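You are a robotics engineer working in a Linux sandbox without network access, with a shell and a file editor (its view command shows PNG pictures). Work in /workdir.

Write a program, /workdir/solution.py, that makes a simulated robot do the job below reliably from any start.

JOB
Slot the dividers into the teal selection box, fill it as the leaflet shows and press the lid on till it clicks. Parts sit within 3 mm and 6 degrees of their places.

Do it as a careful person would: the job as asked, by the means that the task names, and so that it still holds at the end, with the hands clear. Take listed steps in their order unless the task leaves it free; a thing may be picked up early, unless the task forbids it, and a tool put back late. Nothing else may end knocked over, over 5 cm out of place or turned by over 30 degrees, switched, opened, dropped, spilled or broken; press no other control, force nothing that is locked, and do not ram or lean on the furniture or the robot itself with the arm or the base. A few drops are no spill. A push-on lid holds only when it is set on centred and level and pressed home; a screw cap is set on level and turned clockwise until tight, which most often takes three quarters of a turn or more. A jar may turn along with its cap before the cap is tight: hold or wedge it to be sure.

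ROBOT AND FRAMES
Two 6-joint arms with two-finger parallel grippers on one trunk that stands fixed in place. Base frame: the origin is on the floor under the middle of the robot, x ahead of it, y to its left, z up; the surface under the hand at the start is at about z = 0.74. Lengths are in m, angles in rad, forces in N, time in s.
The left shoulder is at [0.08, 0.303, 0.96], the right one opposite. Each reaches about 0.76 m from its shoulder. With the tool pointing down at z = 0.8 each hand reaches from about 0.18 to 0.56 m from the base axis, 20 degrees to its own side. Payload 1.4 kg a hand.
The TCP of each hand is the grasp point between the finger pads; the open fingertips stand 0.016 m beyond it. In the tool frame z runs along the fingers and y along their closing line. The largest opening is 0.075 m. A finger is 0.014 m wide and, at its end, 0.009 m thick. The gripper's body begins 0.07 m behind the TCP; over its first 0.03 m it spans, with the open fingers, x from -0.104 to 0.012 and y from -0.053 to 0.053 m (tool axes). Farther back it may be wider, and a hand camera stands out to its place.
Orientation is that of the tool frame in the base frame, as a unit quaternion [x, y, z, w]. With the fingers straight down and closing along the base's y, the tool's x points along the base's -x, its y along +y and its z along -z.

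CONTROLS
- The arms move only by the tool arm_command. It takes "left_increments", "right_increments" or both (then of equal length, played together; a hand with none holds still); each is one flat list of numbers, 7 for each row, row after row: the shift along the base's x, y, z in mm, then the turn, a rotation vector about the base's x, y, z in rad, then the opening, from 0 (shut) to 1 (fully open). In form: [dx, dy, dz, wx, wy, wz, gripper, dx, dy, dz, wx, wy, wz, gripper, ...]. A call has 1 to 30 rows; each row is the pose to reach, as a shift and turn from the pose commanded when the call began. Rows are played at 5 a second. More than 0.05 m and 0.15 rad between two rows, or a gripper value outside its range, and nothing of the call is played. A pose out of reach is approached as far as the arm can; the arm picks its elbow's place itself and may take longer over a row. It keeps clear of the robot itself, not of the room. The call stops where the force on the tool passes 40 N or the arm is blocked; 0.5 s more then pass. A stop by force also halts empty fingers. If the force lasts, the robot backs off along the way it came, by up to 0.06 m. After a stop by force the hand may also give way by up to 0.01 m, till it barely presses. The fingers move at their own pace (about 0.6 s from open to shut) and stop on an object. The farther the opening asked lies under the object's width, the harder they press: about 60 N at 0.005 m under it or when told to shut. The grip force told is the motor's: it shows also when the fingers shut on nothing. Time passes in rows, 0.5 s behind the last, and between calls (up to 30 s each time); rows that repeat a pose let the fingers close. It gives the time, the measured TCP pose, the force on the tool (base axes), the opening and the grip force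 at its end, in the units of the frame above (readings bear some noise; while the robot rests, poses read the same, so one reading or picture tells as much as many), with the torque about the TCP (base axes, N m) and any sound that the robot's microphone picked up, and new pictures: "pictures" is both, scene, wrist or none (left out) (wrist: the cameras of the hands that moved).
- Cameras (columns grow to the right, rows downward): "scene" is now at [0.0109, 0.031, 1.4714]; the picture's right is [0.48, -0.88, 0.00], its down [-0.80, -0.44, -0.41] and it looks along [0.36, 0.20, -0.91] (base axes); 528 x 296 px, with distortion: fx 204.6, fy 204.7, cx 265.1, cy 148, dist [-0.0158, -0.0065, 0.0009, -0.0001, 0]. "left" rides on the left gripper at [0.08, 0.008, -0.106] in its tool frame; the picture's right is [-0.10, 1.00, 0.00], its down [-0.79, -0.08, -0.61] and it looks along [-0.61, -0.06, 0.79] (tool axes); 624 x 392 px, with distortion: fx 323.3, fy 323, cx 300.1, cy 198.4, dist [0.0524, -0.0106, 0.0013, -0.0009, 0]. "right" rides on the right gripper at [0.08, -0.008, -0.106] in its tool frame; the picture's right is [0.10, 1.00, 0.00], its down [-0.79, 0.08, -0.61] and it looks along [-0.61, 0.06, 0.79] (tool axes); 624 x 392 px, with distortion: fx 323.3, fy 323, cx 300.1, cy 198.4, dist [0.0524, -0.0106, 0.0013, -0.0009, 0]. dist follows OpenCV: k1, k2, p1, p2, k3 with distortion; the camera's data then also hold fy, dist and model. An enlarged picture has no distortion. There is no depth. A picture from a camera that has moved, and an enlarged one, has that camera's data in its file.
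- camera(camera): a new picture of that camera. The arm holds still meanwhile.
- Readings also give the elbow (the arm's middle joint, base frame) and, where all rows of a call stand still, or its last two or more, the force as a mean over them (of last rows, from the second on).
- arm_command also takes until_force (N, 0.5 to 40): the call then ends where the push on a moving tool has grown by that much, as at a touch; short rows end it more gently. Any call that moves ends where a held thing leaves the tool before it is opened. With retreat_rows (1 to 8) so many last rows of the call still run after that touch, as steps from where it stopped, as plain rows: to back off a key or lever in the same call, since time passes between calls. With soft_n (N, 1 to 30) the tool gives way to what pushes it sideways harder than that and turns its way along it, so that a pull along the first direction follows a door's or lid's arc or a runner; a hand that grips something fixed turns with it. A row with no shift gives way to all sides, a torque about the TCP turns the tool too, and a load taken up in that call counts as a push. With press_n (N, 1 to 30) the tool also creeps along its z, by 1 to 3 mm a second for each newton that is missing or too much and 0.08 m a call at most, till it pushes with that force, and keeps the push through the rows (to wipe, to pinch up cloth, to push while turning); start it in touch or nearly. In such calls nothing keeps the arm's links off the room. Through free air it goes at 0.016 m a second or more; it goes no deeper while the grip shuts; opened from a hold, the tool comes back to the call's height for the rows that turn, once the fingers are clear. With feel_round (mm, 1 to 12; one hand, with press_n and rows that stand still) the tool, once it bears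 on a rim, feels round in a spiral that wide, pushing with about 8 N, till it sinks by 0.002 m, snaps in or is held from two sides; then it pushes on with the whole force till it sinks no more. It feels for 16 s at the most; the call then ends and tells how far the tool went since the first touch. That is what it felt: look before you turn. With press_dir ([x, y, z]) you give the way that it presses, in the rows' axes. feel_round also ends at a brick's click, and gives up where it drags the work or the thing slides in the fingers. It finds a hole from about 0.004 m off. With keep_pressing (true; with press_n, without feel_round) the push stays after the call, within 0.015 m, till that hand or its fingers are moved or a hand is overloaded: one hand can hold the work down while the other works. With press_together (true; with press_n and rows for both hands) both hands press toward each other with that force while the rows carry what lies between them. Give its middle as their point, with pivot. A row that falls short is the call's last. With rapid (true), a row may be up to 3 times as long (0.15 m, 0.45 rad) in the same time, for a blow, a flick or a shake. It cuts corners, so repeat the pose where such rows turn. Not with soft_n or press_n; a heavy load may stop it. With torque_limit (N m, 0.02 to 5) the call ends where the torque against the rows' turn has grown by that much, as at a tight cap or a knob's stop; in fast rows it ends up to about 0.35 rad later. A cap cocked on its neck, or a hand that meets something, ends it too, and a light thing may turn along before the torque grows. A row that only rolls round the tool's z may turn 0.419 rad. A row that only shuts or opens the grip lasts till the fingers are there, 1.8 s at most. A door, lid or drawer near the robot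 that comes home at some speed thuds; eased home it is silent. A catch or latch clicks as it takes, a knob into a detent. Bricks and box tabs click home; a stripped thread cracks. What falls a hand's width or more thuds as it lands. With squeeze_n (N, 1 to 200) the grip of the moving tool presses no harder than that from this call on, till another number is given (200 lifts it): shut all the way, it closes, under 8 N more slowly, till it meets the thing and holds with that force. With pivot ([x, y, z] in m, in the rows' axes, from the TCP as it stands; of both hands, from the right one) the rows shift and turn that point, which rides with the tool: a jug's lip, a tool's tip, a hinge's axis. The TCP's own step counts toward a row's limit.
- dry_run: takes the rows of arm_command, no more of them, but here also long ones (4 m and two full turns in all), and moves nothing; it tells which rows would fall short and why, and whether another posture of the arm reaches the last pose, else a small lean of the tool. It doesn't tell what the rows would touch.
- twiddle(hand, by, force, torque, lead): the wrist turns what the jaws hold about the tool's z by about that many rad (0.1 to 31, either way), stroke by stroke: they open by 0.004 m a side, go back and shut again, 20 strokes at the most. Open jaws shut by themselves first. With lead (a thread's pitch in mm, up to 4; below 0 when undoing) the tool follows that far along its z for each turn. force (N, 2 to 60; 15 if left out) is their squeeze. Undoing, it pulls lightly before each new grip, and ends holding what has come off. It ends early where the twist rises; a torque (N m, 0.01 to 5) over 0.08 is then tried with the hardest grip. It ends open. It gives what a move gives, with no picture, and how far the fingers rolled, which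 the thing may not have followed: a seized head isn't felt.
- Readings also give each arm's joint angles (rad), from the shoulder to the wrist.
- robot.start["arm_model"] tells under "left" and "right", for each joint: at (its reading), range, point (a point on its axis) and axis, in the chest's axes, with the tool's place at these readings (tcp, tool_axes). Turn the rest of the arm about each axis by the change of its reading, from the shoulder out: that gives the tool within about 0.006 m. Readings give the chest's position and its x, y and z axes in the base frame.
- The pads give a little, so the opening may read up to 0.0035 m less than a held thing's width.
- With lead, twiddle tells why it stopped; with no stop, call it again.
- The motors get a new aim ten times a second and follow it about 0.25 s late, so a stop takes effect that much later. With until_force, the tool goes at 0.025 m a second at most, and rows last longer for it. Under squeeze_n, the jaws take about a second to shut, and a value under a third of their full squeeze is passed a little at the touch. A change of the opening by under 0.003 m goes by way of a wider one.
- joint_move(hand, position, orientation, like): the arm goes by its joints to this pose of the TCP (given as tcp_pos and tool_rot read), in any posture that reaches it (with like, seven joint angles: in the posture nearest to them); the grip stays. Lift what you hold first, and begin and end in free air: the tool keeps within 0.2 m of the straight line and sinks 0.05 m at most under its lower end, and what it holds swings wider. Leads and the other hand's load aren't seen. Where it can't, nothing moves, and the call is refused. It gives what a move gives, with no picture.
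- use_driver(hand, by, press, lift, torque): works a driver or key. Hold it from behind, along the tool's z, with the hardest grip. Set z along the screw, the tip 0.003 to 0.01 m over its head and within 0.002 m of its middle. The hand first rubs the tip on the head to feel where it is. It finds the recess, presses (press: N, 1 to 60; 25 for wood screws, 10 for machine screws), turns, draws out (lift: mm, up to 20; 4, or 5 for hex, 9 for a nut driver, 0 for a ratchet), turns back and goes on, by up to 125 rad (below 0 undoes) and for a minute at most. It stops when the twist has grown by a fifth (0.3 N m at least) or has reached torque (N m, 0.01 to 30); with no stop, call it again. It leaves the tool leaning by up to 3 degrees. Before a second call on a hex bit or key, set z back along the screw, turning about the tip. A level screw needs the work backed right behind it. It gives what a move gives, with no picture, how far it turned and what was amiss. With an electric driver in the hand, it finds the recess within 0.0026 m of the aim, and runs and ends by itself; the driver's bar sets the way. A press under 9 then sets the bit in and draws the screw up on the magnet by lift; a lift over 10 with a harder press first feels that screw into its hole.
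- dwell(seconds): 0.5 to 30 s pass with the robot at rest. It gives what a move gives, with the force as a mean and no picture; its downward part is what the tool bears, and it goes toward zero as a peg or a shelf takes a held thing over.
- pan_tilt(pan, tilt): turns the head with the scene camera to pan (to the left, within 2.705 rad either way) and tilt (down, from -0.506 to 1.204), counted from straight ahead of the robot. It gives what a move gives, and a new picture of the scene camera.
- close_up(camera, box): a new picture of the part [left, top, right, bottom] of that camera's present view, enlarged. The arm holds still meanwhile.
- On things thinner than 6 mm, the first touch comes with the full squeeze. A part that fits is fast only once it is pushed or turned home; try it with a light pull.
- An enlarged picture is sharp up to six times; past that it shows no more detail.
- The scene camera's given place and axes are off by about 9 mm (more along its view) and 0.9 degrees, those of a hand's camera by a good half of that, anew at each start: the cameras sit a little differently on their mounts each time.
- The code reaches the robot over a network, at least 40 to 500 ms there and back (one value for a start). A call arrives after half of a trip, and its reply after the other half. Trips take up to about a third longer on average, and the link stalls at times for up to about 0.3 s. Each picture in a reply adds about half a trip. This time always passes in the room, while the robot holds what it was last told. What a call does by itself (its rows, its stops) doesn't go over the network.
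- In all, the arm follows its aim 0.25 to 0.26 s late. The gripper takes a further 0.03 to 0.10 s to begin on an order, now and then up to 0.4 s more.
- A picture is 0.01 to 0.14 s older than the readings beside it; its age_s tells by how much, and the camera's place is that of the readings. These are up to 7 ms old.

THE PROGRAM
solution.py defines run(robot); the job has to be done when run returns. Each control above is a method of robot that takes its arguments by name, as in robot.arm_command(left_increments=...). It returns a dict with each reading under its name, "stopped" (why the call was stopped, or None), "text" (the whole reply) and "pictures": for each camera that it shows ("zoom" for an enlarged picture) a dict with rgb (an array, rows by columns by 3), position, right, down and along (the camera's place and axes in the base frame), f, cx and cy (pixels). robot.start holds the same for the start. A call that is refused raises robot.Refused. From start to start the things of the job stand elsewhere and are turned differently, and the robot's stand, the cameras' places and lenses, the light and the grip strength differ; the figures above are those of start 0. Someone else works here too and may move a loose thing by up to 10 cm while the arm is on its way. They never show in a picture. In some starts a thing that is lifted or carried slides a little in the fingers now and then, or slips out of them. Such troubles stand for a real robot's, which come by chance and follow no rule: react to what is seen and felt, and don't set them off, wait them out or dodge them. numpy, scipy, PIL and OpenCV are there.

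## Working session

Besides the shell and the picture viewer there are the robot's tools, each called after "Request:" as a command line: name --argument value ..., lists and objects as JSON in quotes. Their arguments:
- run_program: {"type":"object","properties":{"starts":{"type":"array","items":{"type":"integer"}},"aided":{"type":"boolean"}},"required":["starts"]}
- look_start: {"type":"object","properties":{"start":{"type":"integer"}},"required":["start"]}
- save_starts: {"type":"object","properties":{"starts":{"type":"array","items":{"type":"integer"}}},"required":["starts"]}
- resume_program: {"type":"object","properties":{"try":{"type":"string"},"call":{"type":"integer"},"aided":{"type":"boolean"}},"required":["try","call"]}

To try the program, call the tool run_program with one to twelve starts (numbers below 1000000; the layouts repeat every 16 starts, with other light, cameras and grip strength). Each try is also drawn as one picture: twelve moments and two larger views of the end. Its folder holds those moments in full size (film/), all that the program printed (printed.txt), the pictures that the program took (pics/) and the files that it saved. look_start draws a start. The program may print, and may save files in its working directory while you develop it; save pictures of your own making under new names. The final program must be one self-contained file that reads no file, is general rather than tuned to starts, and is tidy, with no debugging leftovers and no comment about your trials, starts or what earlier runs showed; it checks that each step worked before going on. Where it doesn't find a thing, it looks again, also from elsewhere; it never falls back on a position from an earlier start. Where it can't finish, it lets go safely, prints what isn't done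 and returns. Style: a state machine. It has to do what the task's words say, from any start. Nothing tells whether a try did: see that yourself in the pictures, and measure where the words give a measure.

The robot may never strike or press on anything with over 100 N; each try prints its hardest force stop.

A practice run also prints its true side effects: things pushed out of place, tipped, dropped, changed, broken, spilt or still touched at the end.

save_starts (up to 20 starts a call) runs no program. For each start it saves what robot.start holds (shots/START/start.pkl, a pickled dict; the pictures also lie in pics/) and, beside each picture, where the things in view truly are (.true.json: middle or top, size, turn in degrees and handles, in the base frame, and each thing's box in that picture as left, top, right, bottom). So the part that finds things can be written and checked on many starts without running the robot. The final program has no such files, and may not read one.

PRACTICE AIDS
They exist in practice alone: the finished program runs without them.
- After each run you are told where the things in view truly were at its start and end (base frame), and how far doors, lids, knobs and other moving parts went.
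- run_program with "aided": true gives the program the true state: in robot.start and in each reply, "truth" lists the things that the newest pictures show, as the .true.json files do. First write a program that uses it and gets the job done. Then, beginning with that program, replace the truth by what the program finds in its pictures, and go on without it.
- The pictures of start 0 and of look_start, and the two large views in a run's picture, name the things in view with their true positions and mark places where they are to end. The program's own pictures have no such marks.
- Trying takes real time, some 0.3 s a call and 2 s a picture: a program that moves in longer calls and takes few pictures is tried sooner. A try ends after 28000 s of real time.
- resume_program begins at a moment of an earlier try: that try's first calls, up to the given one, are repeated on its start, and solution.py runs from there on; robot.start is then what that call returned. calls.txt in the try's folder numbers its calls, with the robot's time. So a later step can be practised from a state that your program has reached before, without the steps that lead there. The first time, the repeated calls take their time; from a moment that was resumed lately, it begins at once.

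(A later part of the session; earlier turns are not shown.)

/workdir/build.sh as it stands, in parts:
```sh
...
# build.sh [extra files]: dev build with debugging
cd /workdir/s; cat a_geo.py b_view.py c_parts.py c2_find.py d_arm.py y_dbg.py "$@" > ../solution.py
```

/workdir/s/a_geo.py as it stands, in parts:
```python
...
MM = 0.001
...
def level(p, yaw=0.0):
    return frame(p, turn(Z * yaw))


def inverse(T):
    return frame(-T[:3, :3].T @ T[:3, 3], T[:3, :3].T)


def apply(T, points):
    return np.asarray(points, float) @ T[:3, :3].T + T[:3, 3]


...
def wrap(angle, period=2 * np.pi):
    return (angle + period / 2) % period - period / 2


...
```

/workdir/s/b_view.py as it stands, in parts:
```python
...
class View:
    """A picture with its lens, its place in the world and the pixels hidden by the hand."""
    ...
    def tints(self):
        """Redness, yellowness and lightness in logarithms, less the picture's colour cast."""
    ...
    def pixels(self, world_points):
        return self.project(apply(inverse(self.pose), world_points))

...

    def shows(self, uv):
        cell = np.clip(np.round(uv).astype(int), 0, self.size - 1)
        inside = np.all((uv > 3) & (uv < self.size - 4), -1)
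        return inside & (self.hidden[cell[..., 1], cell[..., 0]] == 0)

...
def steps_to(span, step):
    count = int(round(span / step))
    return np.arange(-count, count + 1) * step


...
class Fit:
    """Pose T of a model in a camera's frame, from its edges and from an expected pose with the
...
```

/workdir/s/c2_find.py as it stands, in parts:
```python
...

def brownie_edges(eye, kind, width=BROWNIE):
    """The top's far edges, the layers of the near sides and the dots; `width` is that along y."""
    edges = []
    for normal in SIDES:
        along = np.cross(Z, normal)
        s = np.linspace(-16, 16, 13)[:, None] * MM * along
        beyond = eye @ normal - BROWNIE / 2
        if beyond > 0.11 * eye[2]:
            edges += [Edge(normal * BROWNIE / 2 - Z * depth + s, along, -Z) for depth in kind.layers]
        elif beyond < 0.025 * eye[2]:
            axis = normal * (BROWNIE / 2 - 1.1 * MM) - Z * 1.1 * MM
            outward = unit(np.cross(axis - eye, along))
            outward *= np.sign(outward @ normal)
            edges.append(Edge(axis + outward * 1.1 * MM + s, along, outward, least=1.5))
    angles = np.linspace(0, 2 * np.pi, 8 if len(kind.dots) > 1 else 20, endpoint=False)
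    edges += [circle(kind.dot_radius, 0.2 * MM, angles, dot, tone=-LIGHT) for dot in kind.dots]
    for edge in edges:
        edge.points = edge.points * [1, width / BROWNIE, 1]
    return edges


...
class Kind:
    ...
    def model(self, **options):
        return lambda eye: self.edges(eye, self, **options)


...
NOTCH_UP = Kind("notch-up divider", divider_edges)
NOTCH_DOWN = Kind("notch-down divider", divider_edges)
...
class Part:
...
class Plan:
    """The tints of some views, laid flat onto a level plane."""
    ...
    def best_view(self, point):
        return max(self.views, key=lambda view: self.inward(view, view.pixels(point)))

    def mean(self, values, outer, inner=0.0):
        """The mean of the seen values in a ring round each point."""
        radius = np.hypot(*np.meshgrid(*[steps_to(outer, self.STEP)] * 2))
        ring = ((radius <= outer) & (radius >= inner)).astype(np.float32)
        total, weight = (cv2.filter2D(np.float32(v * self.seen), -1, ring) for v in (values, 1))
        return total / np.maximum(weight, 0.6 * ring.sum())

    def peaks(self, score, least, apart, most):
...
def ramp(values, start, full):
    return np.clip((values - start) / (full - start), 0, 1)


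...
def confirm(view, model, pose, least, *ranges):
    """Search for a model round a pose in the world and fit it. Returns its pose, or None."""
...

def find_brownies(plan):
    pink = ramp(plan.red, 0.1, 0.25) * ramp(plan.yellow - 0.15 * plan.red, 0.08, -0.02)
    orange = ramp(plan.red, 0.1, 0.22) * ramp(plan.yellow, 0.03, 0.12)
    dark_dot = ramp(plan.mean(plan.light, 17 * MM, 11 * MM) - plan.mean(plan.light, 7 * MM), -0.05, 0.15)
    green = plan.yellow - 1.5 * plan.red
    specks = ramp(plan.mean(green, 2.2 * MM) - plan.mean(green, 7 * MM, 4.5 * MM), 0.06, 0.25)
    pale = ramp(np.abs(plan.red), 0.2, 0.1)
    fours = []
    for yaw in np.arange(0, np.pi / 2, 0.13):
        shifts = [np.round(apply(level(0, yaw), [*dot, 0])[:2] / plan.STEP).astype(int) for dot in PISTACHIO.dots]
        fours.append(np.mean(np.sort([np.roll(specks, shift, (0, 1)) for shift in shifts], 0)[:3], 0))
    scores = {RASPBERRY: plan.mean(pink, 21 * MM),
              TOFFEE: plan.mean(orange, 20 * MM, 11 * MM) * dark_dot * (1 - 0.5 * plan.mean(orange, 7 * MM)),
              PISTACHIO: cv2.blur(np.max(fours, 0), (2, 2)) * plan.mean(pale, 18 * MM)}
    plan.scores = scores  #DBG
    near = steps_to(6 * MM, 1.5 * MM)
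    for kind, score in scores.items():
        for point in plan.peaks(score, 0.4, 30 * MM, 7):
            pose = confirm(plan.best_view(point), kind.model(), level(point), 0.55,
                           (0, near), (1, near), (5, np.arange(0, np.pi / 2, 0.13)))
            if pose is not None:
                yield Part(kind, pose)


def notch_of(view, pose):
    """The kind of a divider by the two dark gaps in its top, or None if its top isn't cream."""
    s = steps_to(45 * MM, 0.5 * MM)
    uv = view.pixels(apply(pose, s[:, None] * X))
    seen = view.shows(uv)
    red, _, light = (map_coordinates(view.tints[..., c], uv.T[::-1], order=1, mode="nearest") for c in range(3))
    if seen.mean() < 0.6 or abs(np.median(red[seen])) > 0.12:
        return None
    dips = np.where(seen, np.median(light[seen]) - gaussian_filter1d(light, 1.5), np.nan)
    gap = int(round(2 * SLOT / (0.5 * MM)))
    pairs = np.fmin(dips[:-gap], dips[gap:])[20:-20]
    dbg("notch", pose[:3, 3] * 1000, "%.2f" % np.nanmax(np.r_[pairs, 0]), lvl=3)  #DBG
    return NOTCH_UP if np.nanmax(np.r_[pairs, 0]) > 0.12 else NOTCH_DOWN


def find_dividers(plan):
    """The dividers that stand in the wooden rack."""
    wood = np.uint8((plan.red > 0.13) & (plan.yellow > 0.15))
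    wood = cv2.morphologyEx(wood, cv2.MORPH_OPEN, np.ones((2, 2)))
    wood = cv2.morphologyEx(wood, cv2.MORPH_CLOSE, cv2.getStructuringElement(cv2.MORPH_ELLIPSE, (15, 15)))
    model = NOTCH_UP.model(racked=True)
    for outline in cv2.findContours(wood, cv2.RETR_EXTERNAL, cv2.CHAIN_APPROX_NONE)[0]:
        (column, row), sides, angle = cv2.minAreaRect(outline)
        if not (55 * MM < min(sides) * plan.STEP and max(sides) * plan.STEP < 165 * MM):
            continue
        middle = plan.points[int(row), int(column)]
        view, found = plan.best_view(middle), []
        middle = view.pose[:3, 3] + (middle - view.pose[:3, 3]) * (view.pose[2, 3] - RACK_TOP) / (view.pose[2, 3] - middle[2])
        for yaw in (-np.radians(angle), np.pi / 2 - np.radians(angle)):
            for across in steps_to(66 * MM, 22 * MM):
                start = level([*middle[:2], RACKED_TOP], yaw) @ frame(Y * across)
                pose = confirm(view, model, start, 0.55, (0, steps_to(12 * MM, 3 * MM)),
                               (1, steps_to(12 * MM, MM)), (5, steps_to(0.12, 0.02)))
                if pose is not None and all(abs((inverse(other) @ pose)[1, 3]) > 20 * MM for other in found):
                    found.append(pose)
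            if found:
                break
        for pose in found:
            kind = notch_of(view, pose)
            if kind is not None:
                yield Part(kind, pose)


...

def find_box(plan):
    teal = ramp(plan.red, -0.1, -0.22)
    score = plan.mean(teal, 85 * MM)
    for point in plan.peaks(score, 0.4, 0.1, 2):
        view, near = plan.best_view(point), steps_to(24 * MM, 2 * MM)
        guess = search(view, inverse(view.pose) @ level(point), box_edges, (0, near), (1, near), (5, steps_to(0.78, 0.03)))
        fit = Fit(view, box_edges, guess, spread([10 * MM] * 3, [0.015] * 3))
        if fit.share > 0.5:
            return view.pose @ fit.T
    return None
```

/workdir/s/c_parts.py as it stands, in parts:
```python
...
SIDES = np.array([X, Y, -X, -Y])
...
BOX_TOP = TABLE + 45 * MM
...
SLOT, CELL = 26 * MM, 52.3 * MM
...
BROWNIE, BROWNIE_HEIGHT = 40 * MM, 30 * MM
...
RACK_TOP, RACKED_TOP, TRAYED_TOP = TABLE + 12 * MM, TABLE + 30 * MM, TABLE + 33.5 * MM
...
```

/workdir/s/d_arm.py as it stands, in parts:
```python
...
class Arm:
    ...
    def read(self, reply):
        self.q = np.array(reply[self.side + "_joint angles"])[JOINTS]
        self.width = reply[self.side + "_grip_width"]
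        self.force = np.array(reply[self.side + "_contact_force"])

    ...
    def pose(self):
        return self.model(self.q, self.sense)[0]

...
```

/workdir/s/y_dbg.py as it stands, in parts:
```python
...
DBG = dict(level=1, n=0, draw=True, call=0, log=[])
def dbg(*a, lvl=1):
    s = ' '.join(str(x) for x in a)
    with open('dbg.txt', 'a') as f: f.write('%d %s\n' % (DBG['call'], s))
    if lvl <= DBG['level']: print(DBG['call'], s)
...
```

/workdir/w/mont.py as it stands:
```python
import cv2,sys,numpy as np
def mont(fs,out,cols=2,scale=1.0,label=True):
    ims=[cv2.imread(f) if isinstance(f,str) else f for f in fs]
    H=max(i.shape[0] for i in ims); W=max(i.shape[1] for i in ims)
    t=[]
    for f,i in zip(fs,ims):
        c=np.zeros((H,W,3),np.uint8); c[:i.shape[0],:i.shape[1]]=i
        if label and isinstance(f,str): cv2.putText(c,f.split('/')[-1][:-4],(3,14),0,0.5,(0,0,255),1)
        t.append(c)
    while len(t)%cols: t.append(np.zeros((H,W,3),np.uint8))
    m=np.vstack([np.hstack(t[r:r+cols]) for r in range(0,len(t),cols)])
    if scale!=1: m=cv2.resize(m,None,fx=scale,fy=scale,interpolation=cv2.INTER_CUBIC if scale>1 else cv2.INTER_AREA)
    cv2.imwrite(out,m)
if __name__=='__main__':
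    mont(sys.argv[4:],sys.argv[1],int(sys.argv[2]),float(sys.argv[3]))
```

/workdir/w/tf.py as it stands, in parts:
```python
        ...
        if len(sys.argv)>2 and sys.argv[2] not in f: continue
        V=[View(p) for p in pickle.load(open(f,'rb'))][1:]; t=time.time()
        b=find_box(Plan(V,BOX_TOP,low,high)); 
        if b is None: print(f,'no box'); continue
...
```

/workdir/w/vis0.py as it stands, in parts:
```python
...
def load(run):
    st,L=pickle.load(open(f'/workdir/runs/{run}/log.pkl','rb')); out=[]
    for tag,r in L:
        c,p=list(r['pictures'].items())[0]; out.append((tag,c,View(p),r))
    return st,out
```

View /workdir/w/a.png

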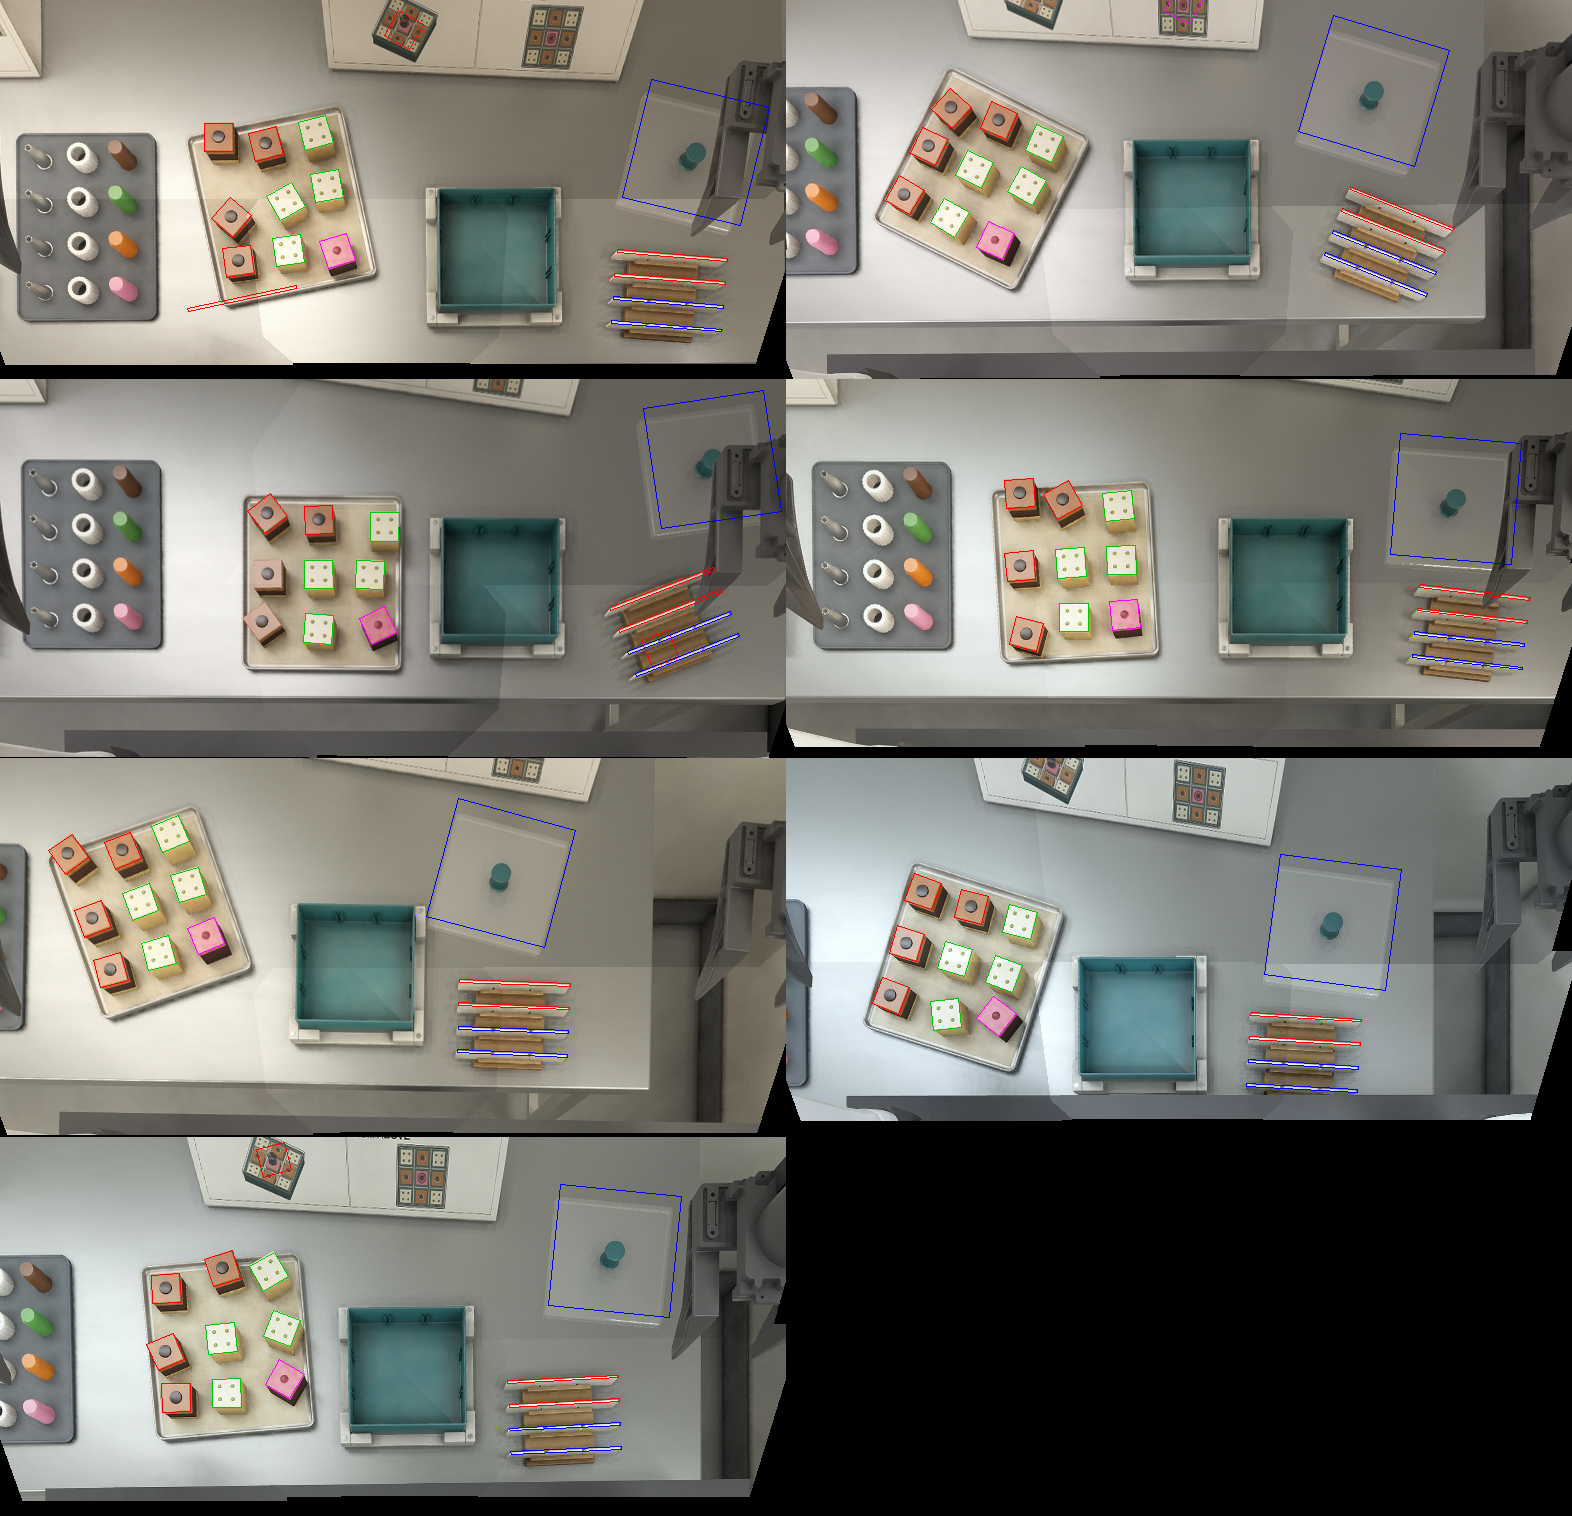

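```bash
cd /workdir/w; cat > t6.py <<'E'
from mod import *
low,high=(0.15,-0.52),(0.68,0.58)
def stats(view,pose):
    g=steps_to(16*MM,2*MM); P=np.array([[x,y,0] for x in g for y in g if max(abs(x),abs(y))>13.5*MM]); uv=view.pixels(apply(pose,P))
    t=np.array([map_coordinates(view.tints[...,c],uv.T[::-1],order=1,mode='nearest') for c in range(3)])
    return np.round(np.median(t,1),2).tolist(), np.round(np.percentile(t,90,1)-np.percentile(t,10,1),2).tolist()
for n in (103,105,108,109,99):
    V=[View(p) for p in pickle.load(open(f'/workdir/runs/017_start{n}/survey.pkl','rb'))][1:]
    pl=Plan(V,TRAYED_TOP,low,high); print(n)
    if n==108:
        teal = ramp(pl.red, -0.1, -0.22); print(pl.mean(teal,.085).max()); DBG['draw']=True; print(find_box(Plan(V,BOX_TOP,low,high))); DBG['draw']=False
    for p in find_brownies(pl):
        v=pl.best_view(p.pose[:3,3]); f=Fit(v,p.kind.model(),inverse(v.pose)@p.pose,ROUGH,reaches=(2,))
        print('  ',p.kind.name[:4],p.pose[:2,3]*1000,'%.2f'%f.share,*stats(v,p.pose))
    if n==109:
        for q in pl.peaks(pl.scores[TOFFEE],0.05,.03,9):
            i=np.unravel_index(np.argmin(np.linalg.norm(pl.points-q,axis=2)),pl.red.shape); print(q[:2]*1000,'%.2f'%pl.scores[TOFFEE][i],*stats(pl.best_view(q),level(q)))
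E
python3 t6.py; ls fit0*
```

```text
103
   rasp [325.7 107.2] 0.87 [0.30000001192092896, -0.09000000357627869, 5.309999942779541] [0.10000000149011612, 0.029999999329447746, 0.10000000149011612]
   toff [472.8 205.3] 0.94 [0.27000001072883606, 0.1599999964237213, 5.0] [0.019999999552965164, 0.03999999910593033, 0.07000000029802322]
   toff [481.9 270.5] 0.99 [0.27000001072883606, 0.20000000298023224, 5.059999942779541] [0.05000000074505806, 0.07000000029802322, 0.09000000357627869]
   toff [311.7 244. ] 0.93 [0.17000000178813934, 0.11999999731779099, 5.210000038146973] [0.029999999329447746, 0.03999999910593033, 0.029999999329447746]
   toff [627.4  14. ] 0.56 [0.1599999964237213, 0.18000000715255737, 4.519999980926514] [0.23000000417232513, 0.20999999344348907, 0.6499999761581421]
   toff [372.  253.2] 1.00 [0.1599999964237213, 0.10999999940395355, 5.230000019073486] [0.009999999776482582, 0.029999999329447746, 0.019999999552965164]
   pist [488.1 136.8] 0.86 [0.0, 0.029999999329447746, 5.380000114440918] [0.009999999776482582, 0.019999999552965164, 0.03999999910593033]
   pist [414.3 121. ] 0.96 [-0.0, 0.009999999776482582, 5.429999828338623] [0.009999999776482582, 0.019999999552965164, 0.05000000074505806]
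   pist [393.6 177.6] 0.97 [-0.0, 0.009999999776482582, 5.519999980926514] [0.019999999552965164, 0.009999999776482582, 0.019999999552965164]
   pist [326.6 174.8] 0.92 [-0.029999999329447746, 0.0, 5.539999961853027] [0.019999999552965164, 0.009999999776482582, 0.019999999552965164]
105
   rasp [349.6 292.9] 1.00 [0.3100000023841858, -0.07999999821186066, 5.320000171661377] [0.05999999865889549, 0.019999999552965164, 0.05999999865889549]
   toff [540.5 357. ] 0.94 [0.27000001072883606, 0.20999999344348907, 5.079999923706055] [0.029999999329447746, 0.05999999865889549, 0.05000000074505806]
   toff [521.4 288.4] 0.99 [0.27000001072883606, 0.20000000298023224, 5.059999942779541] [0.019999999552965164, 0.05000000074505806, 0.05000000074505806]
   toff [485.8 389.4] 0.91 [0.1899999976158142, 0.10000000149011612, 5.239999771118164] [0.019999999552965164, 0.029999999329447746, 0.029999999329447746]
   toff [416.  424.5] 0.79 [0.1899999976158142, 0.10999999940395355, 5.269999980926514] [0.009999999776482582, 0.019999999552965164, 0.029999999329447746]
   toff [531.1 326.6] 0.57 [0.20000000298023224, 0.18000000715255737, 5.070000171661377] [0.27000001072883606, 0.25, 1.1799999475479126]
   pist [488.2 223. ] 0.95 [0.019999999552965164, 0.05999999865889549, 5.429999828338623] [0.009999999776482582, 0.009999999776482582, 0.03999999910593033]
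   pist [452.3 323.6] 0.92 [0.019999999552965164, 0.03999999910593033, 5.5] [0.009999999776482582, 0.009999999776482582, 0.029999999329447746]
   pist [427.2 247.7] 0.99 [0.019999999552965164, 0.03999999910593033, 5.480000019073486] [0.009999999776482582, 0.009999999776482582, 0.029999999329447746]
   pist [382.4 358.3] 0.96 [0.009999999776482582, 0.03999999910593033, 5.539999961853027] [0.009999999776482582, 0.009999999776482582, 0.019999999552965164]
108
0.99628866
None
   rasp [379.2 169.7] 0.99 [0.3199999928474426, -0.10000000149011612, 5.340000152587891] [0.09000000357627869, 0.029999999329447746, 0.05000000074505806]
   toff [505.3 296. ] 0.96 [0.2800000011920929, 0.20999999344348907, 5.130000114440918] [0.019999999552965164, 0.03999999910593033, 0.03999999910593033]
   toff [483.1 364.3] 0.99 [0.2199999988079071, 0.15000000596046448, 5.239999771118164] [0.05999999865889549, 0.07999999821186066, 0.12999999523162842]
   toff [337.2 317.8] 1.00 [0.1899999976158142, 0.12999999523162842, 5.329999923706055] [0.019999999552965164, 0.019999999552965164, 0.03999999910593033]
   toff [410.3 341.1] 0.99 [0.18000000715255737, 0.10000000149011612, 5.340000152587891] [0.029999999329447746, 0.03999999910593033, 0.019999999552965164]
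   toff [671.  198.3] 0.57 [0.1899999976158142, 0.18000000715255737, 4.940000057220459] [0.23999999463558197, 0.25999999046325684, 0.4399999976158142]
   pist [455.1 204.9] 0.90 [-0.05000000074505806, 0.009999999776482582, 5.53000020980835] [0.029999999329447746, 0.019999999552965164, 0.019999999552965164]
   pist [528.4 228.3] 0.95 [-0.019999999552965164, 0.05000000074505806, 5.510000228881836] [0.019999999552965164, 0.009999999776482582, 0.009999999776482582]
   pist [359.2 249.3] 0.99 [-0.05000000074505806, 0.019999999552965164, 5.550000190734863] [0.0, 0.029999999329447746, 0.009999999776482582]
   pist [432.5 272.8] 0.97 [-0.05999999865889549, 0.019999999552965164, 5.550000190734863] [0.009999999776482582, 0.029999999329447746, 0.019999999552965164]
109
   rasp [336.7  51.5] 1.00 [0.47999998927116394, -0.15000000596046448, 5.090000152587891] [0.07999999821186066, 0.029999999329447746, 0.07000000029802322]
   toff [485.  134.4] 0.87 [0.2800000011920929, 0.14000000059604645, 4.960000038146973] [0.09000000357627869, 0.09000000357627869, 0.17000000178813934]
   toff [493.5 206.5] 0.94 [0.20999999344348907, 0.09000000357627869, 5.110000133514404] [0.10000000149011612, 0.09000000357627869, 0.20000000298023224]
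   toff [ 304.1 -345.2] 0.62 [0.20000000298023224, 0.30000001192092896, 4.559999942779541] [0.14000000059604645, 0.25999999046325684, 0.3100000023841858]
   pist [408.  134.6] 0.96 [0.019999999552965164, 0.019999999552965164, 5.429999828338623] [0.009999999776482582, 0.009999999776482582, 0.03999999910593033]
   pist [475.3  42.3] 0.95 [0.019999999552965164, 0.05000000074505806, 5.360000133514404] [0.009999999776482582, 0.019999999552965164, 0.029999999329447746]
   pist [331.  134.8] 0.99 [0.019999999552965164, 0.03999999910593033, 5.440000057220459] [0.009999999776482582, 0.009999999776482582, 0.029999999329447746]
   pist [407.6  63.1] 0.98 [0.019999999552965164, 0.03999999910593033, 5.400000095367432] [0.009999999776482582, 0.009999999776482582, 0.03999999910593033]
[484.5 134. ] 0.93 [0.2800000011920929, 0.14000000059604645, 4.960000038146973] [0.09000000357627869, 0.09000000357627869, 0.17000000178813934]
[493.5 207.5] 0.64 [0.20999999344348907, 0.09000000357627869, 5.099999904632568] [0.10999999940395355, 0.10000000149011612, 0.2800000011920929]
[ 306.  -347.5] 0.44 [0.20000000298023224, 0.30000001192092896, 4.579999923706055] [0.18000000715255737, 0.30000001192092896, 0.6000000238418579]
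[ 318. -379.] 0.42 [0.20000000298023224, 0.30000001192092896, 4.559999942779541] [0.18000000715255737, 0.28999999165534973, 0.5699999928474426]
[ 370.5 -334. ] 0.39 [0.1899999976158142, 0.27000001072883606, 4.510000228881836] [0.2199999988079071, 0.33000001311302185, 0.7599999904632568]
[334.5 210.5] 0.38 [0.1599999964237213, 0.07000000029802322, 5.210000038146973] [0.20999999344348907, 0.25, 1.2599999904632568]
[450.  129.5] 0.36 [0.1599999964237213, 0.14000000059604645, 4.849999904632568] [0.3400000035762787, 0.30000001192092896, 1.2000000476837158]
[ 381. -364.] 0.36 [0.18000000715255737, 0.2800000011920929, 4.539999961853027] [0.2199999988079071, 0.3100000023841858, 0.8500000238418579]
[418.5 393.5] 0.35 [0.009999999776482582, -0.009999999776482582, 4.75] [0.5899999737739563, 0.949999988079071, 0.7699999809265137]
99
   rasp [342.7 183.2] 1.00 [0.33000001311302185, -0.11999999731779099, 5.300000190734863] [0.05999999865889549, 0.019999999552965164, 0.05999999865889549]
   toff [498.8 270.5] 0.99 [0.2800000011920929, 0.20999999344348907, 5.050000190734863] [0.019999999552965164, 0.03999999910593033, 0.03999999910593033]
   toff [471.9 350.9] 0.93 [0.20000000298023224, 0.12999999523162842, 5.199999809265137] [0.05999999865889549, 0.07000000029802322, 0.11999999731779099]
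   toff [317.9 336.8] 0.95 [0.1899999976158142, 0.14000000059604645, 5.239999771118164] [0.019999999552965164, 0.029999999329447746, 0.03999999910593033]
   toff [382.5 351.6] 0.94 [0.18000000715255737, 0.12999999523162842, 5.260000228881836] [0.019999999552965164, 0.029999999329447746, 0.019999999552965164]
   pist [323.5 264.8] 1.00 [0.019999999552965164, 0.03999999910593033, 5.510000228881836] [0.009999999776482582, 0.009999999776482582, 0.019999999552965164]
   pist [413.9 186.9] 0.98 [0.019999999552965164, 0.03999999910593033, 5.480000019073486] [0.009999999776482582, 0.009999999776482582, 0.019999999552965164]
   pist [494.3 205.2] 0.98 [0.009999999776482582, 0.019999999552965164, 5.449999809265137] [0.009999999776482582, 0.009999999776482582, 0.019999999552965164]
   pist [400.5 272. ] 1.00 [0.019999999552965164, 0.029999999329447746, 5.510000228881836] [0.009999999776482582, 0.009999999776482582, 0.019999999552965164]
fit000_001.jpg
```

View /workdir/w/fit000_001.jpg

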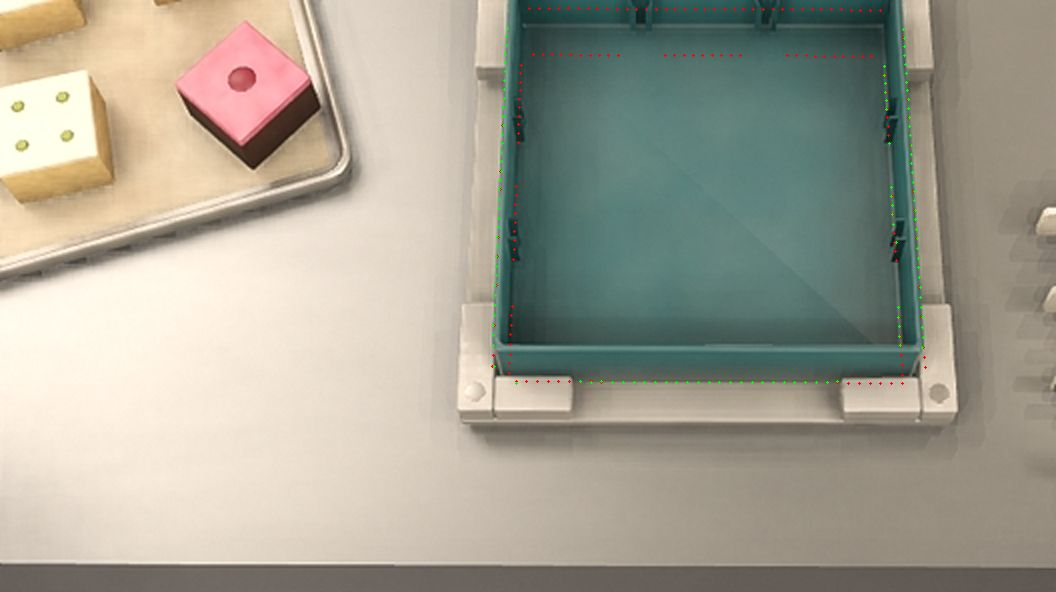

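```bash
cd /workdir/s; rm -f ../w/fit0*.jpg; python3 - <<'E'
s=open('c2_find.py').read()
s=s.replace('''def brownie_edges(eye, kind, width=BROWNIE):''','''def brownie_edges(eye, kind, width=BROWNIE, boxed=False):''')
s=s.replace("for depth in kind.layers]","for depth in kind.layers[:1 if boxed else 2]]")
s=s.replace('''orange = ramp(plan.red, 0.1, 0.22) * ramp(plan.yellow, 0.03, 0.12)''','''orange = ramp(plan.red, 0.04, 0.13) * ramp(plan.yellow, -0.03, 0.04)''')
s=s.replace('''        for point in plan.peaks(score, 0.4, 30 * MM, 7):
            pose = confirm(plan.best_view(point), kind.model(), level(point), 0.55,
                           (0, near), (1, near), (5, np.arange(0, np.pi / 2, 0.13)))
            if pose is not None:
                yield Part(kind, pose)
''','''        for point in plan.peaks(score, 0.4, 30 * MM, 9):
            view = plan.best_view(point)
            pose = confirm(view, kind.model(), level(point), 0.62, (0, near), (1, near), (5, np.arange(0, np.pi / 2, 0.13)))
            if pose is not None and is_iced(view, pose):
                yield Part(kind, pose)
''')
s=s.replace('''def find_brownies(plan):''','''def is_iced(view, pose):
    """Whether the border of a brownie's top is of one hue."""
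    border = np.concatenate([normal * 15 * MM + steps_to(14 * MM, 2 * MM)[:, None] * np.cross(Z, normal) for normal in SIDES])
    tints = view.tints_at(apply(pose, border))
    return len(tints) > 30 and np.ptp(np.percentile(tints[:, :2], [10, 90], axis=0), axis=0).max() < 0.17


def find_brownies(plan):''')
a=s.index('def notch_of'); b=s.index('def find_dividers')
s=s[:a]+'''def is_wood(red, yellow):
    return (red > 0.13) & (yellow > 0.17)


def racked_kind(view, pose):
    """The kind of a divider, by the two dark gaps in its top; None if it isn't cream amid wood."""
    beside = view.tints_at(apply(pose, [[x, y, -0.018] for x in steps_to(0.036, 0.006) for y in steps_to(0.018, 0.006)]))
    top = apply(pose, steps_to(40 * MM, 0.5 * MM)[:, None] * X)
    tints = view.tints_at(top)
    if len(tints) < len(top) or abs(np.median(tints[:, 0])) > 0.12 or np.mean(is_wood(*beside.T[:2])) < 0.25:
        return None
    dips = np.median(tints[:, 2]) - gaussian_filter1d(tints[:, 2], 1.5)
    gap = int(round(2 * SLOT / (0.5 * MM)))
    dbg("notch", pose[:3, 3] * 1000, "%.2f" % np.minimum(dips[:-gap], dips[gap:]).max(), lvl=3)  #DBG
    return NOTCH_UP if np.minimum(dips[:-gap], dips[gap:]).max() > 0.12 else NOTCH_DOWN


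'''+s[b:]
s=s.replace("np.uint8((plan.red > 0.13) & (plan.yellow > 0.15))","np.uint8(is_wood(plan.red, plan.yellow))").replace("notch_of(view","racked_kind(view")
a=s.index('def find_box')
s=s[:a]+'''def spot_box(plan):
    """The rough pose of the large teal patch, or None."""
    teal = ramp(plan.red, -0.1, -0.22)
    for point in plan.peaks(plan.mean(teal, 90 * MM), 0.4, 0.1, 1):
        patch = np.uint8((teal > 0.5) & (np.linalg.norm(plan.points - point, axis=2) < 0.135))
        outline = max(cv2.findContours(patch, cv2.RETR_EXTERNAL, cv2.CHAIN_APPROX_NONE)[0], key=len)
        return level(point, wrap(-np.radians(cv2.minAreaRect(outline)[2]), np.pi / 2))
    return None


'''
open('c2_find.py','w').write(s)
s=open('b_view.py').read()
s=s.replace('''    def shows(self, uv):''','''    def tints_at(self, world_points):
        """The tints at those of some points that the picture shows."""
        uv = self.pixels(world_points)
        where = uv[self.shows(uv)].T[::-1]
        return np.stack([map_coordinates(self.tints[..., c], where, order=1) for c in range(3)], -1)

    def shows(self, uv):''')
open('b_view.py','w').write(s)
E
cd ../w; python3 - <<'E'
s=open('tf.py').read()
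s=s.replace('''V=[View(p) for p in pickle.load(open(f,'rb'))][1:]; t=time.time()
        b=find_box(Plan(V,BOX_TOP,low,high)); ''','''V=[View(p) for p in pickle.load(open(f,'rb'))]; t=time.time()
        b=spot_box(Plan(V[:1],BOX_TOP,low,high)); V=V[1:]''')
open('tf.py','w').write(s)
E
python3 tf.py 3 | grep -v confirm | cut -c1-170
```

```text
_start103/survey.pkl [ 322.5 -112.   785. ] [0.  0.  0.9] 0.3
   find_brownies 6.0 ['raspber 773', 'toffee  773', 'toffee  773', 'toffee  772', 'toffee  773', 'pistach 773', 'pistach 773', 'pistach 773', 'pistach 773']
0 notch [ 319.5 -356.7  769.6] 0.01
0 notch [ 287.  -354.3  769.8] 0.00
0 notch [ 254.6 -352.2  769.9] 0.90
0 notch [ 222.2 -350.1  769.8] 0.76
   find_dividers 10.7 ['notch-d 770', 'notch-d 770', 'notch-u 770', 'notch-u 770']
   find_lid 1.3 ['lid 773']
_start105/survey.pkl [396.   12.5 785. ] [0.  0.  0.7] 0.3
   find_brownies 5.5 ['raspber 774', 'toffee  774', 'toffee  774', 'toffee  774', 'toffee  775', 'pistach 775', 'pistach 775', 'pistach 775', 'pistach 775']
0 notch [ 389.8 -282.2  770.6] 0.01
0 notch [ 359.  -270.1  770.5] 0.00
0 notch [ 328.2 -257.7  770.5] 0.83
0 notch [ 297.4 -245.6  770.5] 0.67
   find_dividers 6.3 ['notch-d 771', 'notch-d 770', 'notch-u 771', 'notch-u 770']
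   find_lid 1.4 ['lid 773']
_start108/survey.pkl [336. -22. 785.] [0. 0. 0.] 0.3
   find_brownies 5.4 ['raspber 774', 'toffee  774', 'toffee  774', 'toffee  774', 'toffee  774', 'pistach 774', 'pistach 774', 'pistach 775', 'pistach 775']
0 notch [ 221.7 -235.   770. ] 0.74
0 notch [ 255.3 -237.5  770.1] 0.81
0 notch [ 288.9 -239.9  770. ] 0.00
0 notch [ 322.5 -239.8  770.1] -0.00
   find_dividers 2.0 ['notch-u 770', 'notch-u 770', 'notch-d 770', 'notch-d 770']
   find_lid 1.2 ['lid 774']
_start109/survey.pkl [ 394.5 -118.   785. ] [0. 0. 0.] 0.3
   find_brownies 5.4 ['raspber 773', 'toffee  774', 'toffee  773', 'toffee  773', 'toffee  774', 'pistach 774', 'pistach 774', 'pistach 773', 'pistach 774']
0 notch [ 295.9 -384.7  770.4] 0.27
0 notch [ 326.9 -373.   770.4] 0.43
0 notch [ 354.8 -352.7  770. ] 0.01
0 notch [ 388.3 -346.9  769.8] -0.00
   find_dividers 2.0 ['notch-u 770', 'notch-u 770', 'notch-d 770', 'notch-d 770']
   find_lid 1.2 ['lid 774']
_start110/survey.pkl [ 393. -121.  785.] [0. 0. 0.] 0.2
   find_brownies 5.6 ['raspber 773', 'toffee  774', 'toffee  773', 'toffee  773', 'toffee  773', 'pistach 773', 'pistach 773', 'pistach 774', 'pistach 774']
0 notch [ 383.6 -385.8  770.3] 0.01
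0 notch [ 350.8 -382.   770.3] 0.03
0 notch [ 317.8 -378.   770.8] 0.91
0 notch [ 285.4 -375.3  769.7] 0.72
   find_dividers 7.8 ['notch-d 770', 'notch-d 770', 'notch-u 771', 'notch-u 770']
   find_lid 1.3 ['lid 773']
_start111/survey.pkl [391.5  86.  785. ] [0. 0. 0.] 0.3
   find_brownies 5.0 ['raspber 774', 'toffee  774', 'toffee  774', 'toffee  774', 'toffee  774', 'pistach 774', 'pistach 775', 'pistach 775', 'pistach 775']
0 notch [ 374.9 -146.1  770. ] 0.01
0 notch [ 341.  -144.7  770. ] 0.01
0 notch [ 307.  -143.3  770.4] 0.79
0 notch [ 273.1 -141.9  770.3] 0.65
   find_dividers 4.6 ['notch-d 770', 'notch-d 770', 'notch-u 770', 'notch-u 770']
   find_lid 1.2 ['lid 774']
7_start96/survey.pkl [313.5  89.  785. ] [0. 0. 0.] 0.3
   find_brownies 5.0 ['raspber 773', 'toffee  774', 'toffee  774', 'toffee  774', 'toffee  774', 'pistach 773', 'pistach 774', 'pistach 774', 'pistach 774']
0 notch [ 319.1 -148.7  769.6] 0.00
0 notch [ 285.7 -146.7  769.9] 0.02
0 notch [ 252.5 -144.6  769.9] 0.80
0 notch [ 219.4 -142.5  769.8] 0.53
   find_dividers 3.5 ['notch-d 770', 'notch-d 770', 'notch-u 770', 'notch-u 770']
   find_lid 1.2 ['lid 773']
7_start99/survey.pkl [349.5  12.5 785. ] [0.  0.  1.1] 0.3
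   find_brownies 5.2 ['raspber 773', 'toffee  773', 'toffee  774', 'toffee  774', 'toffee  773', 'pistach 774', 'pistach 774', 'pistach 774', 'pistach 774']
0 notch [ 240.5 -209.4  770.5] 0.73
0 notch [ 273.5 -208.   770.5] 0.96
0 notch [ 306.9 -207.2  769.6] 0.02
0 notch [ 339.5 -205.   770.5] 0.00
   find_dividers 1.9 ['notch-u 770', 'notch-u 770', 'notch-d 770', 'notch-d 770']
   find_lid 1.3 ['lid 773']
```

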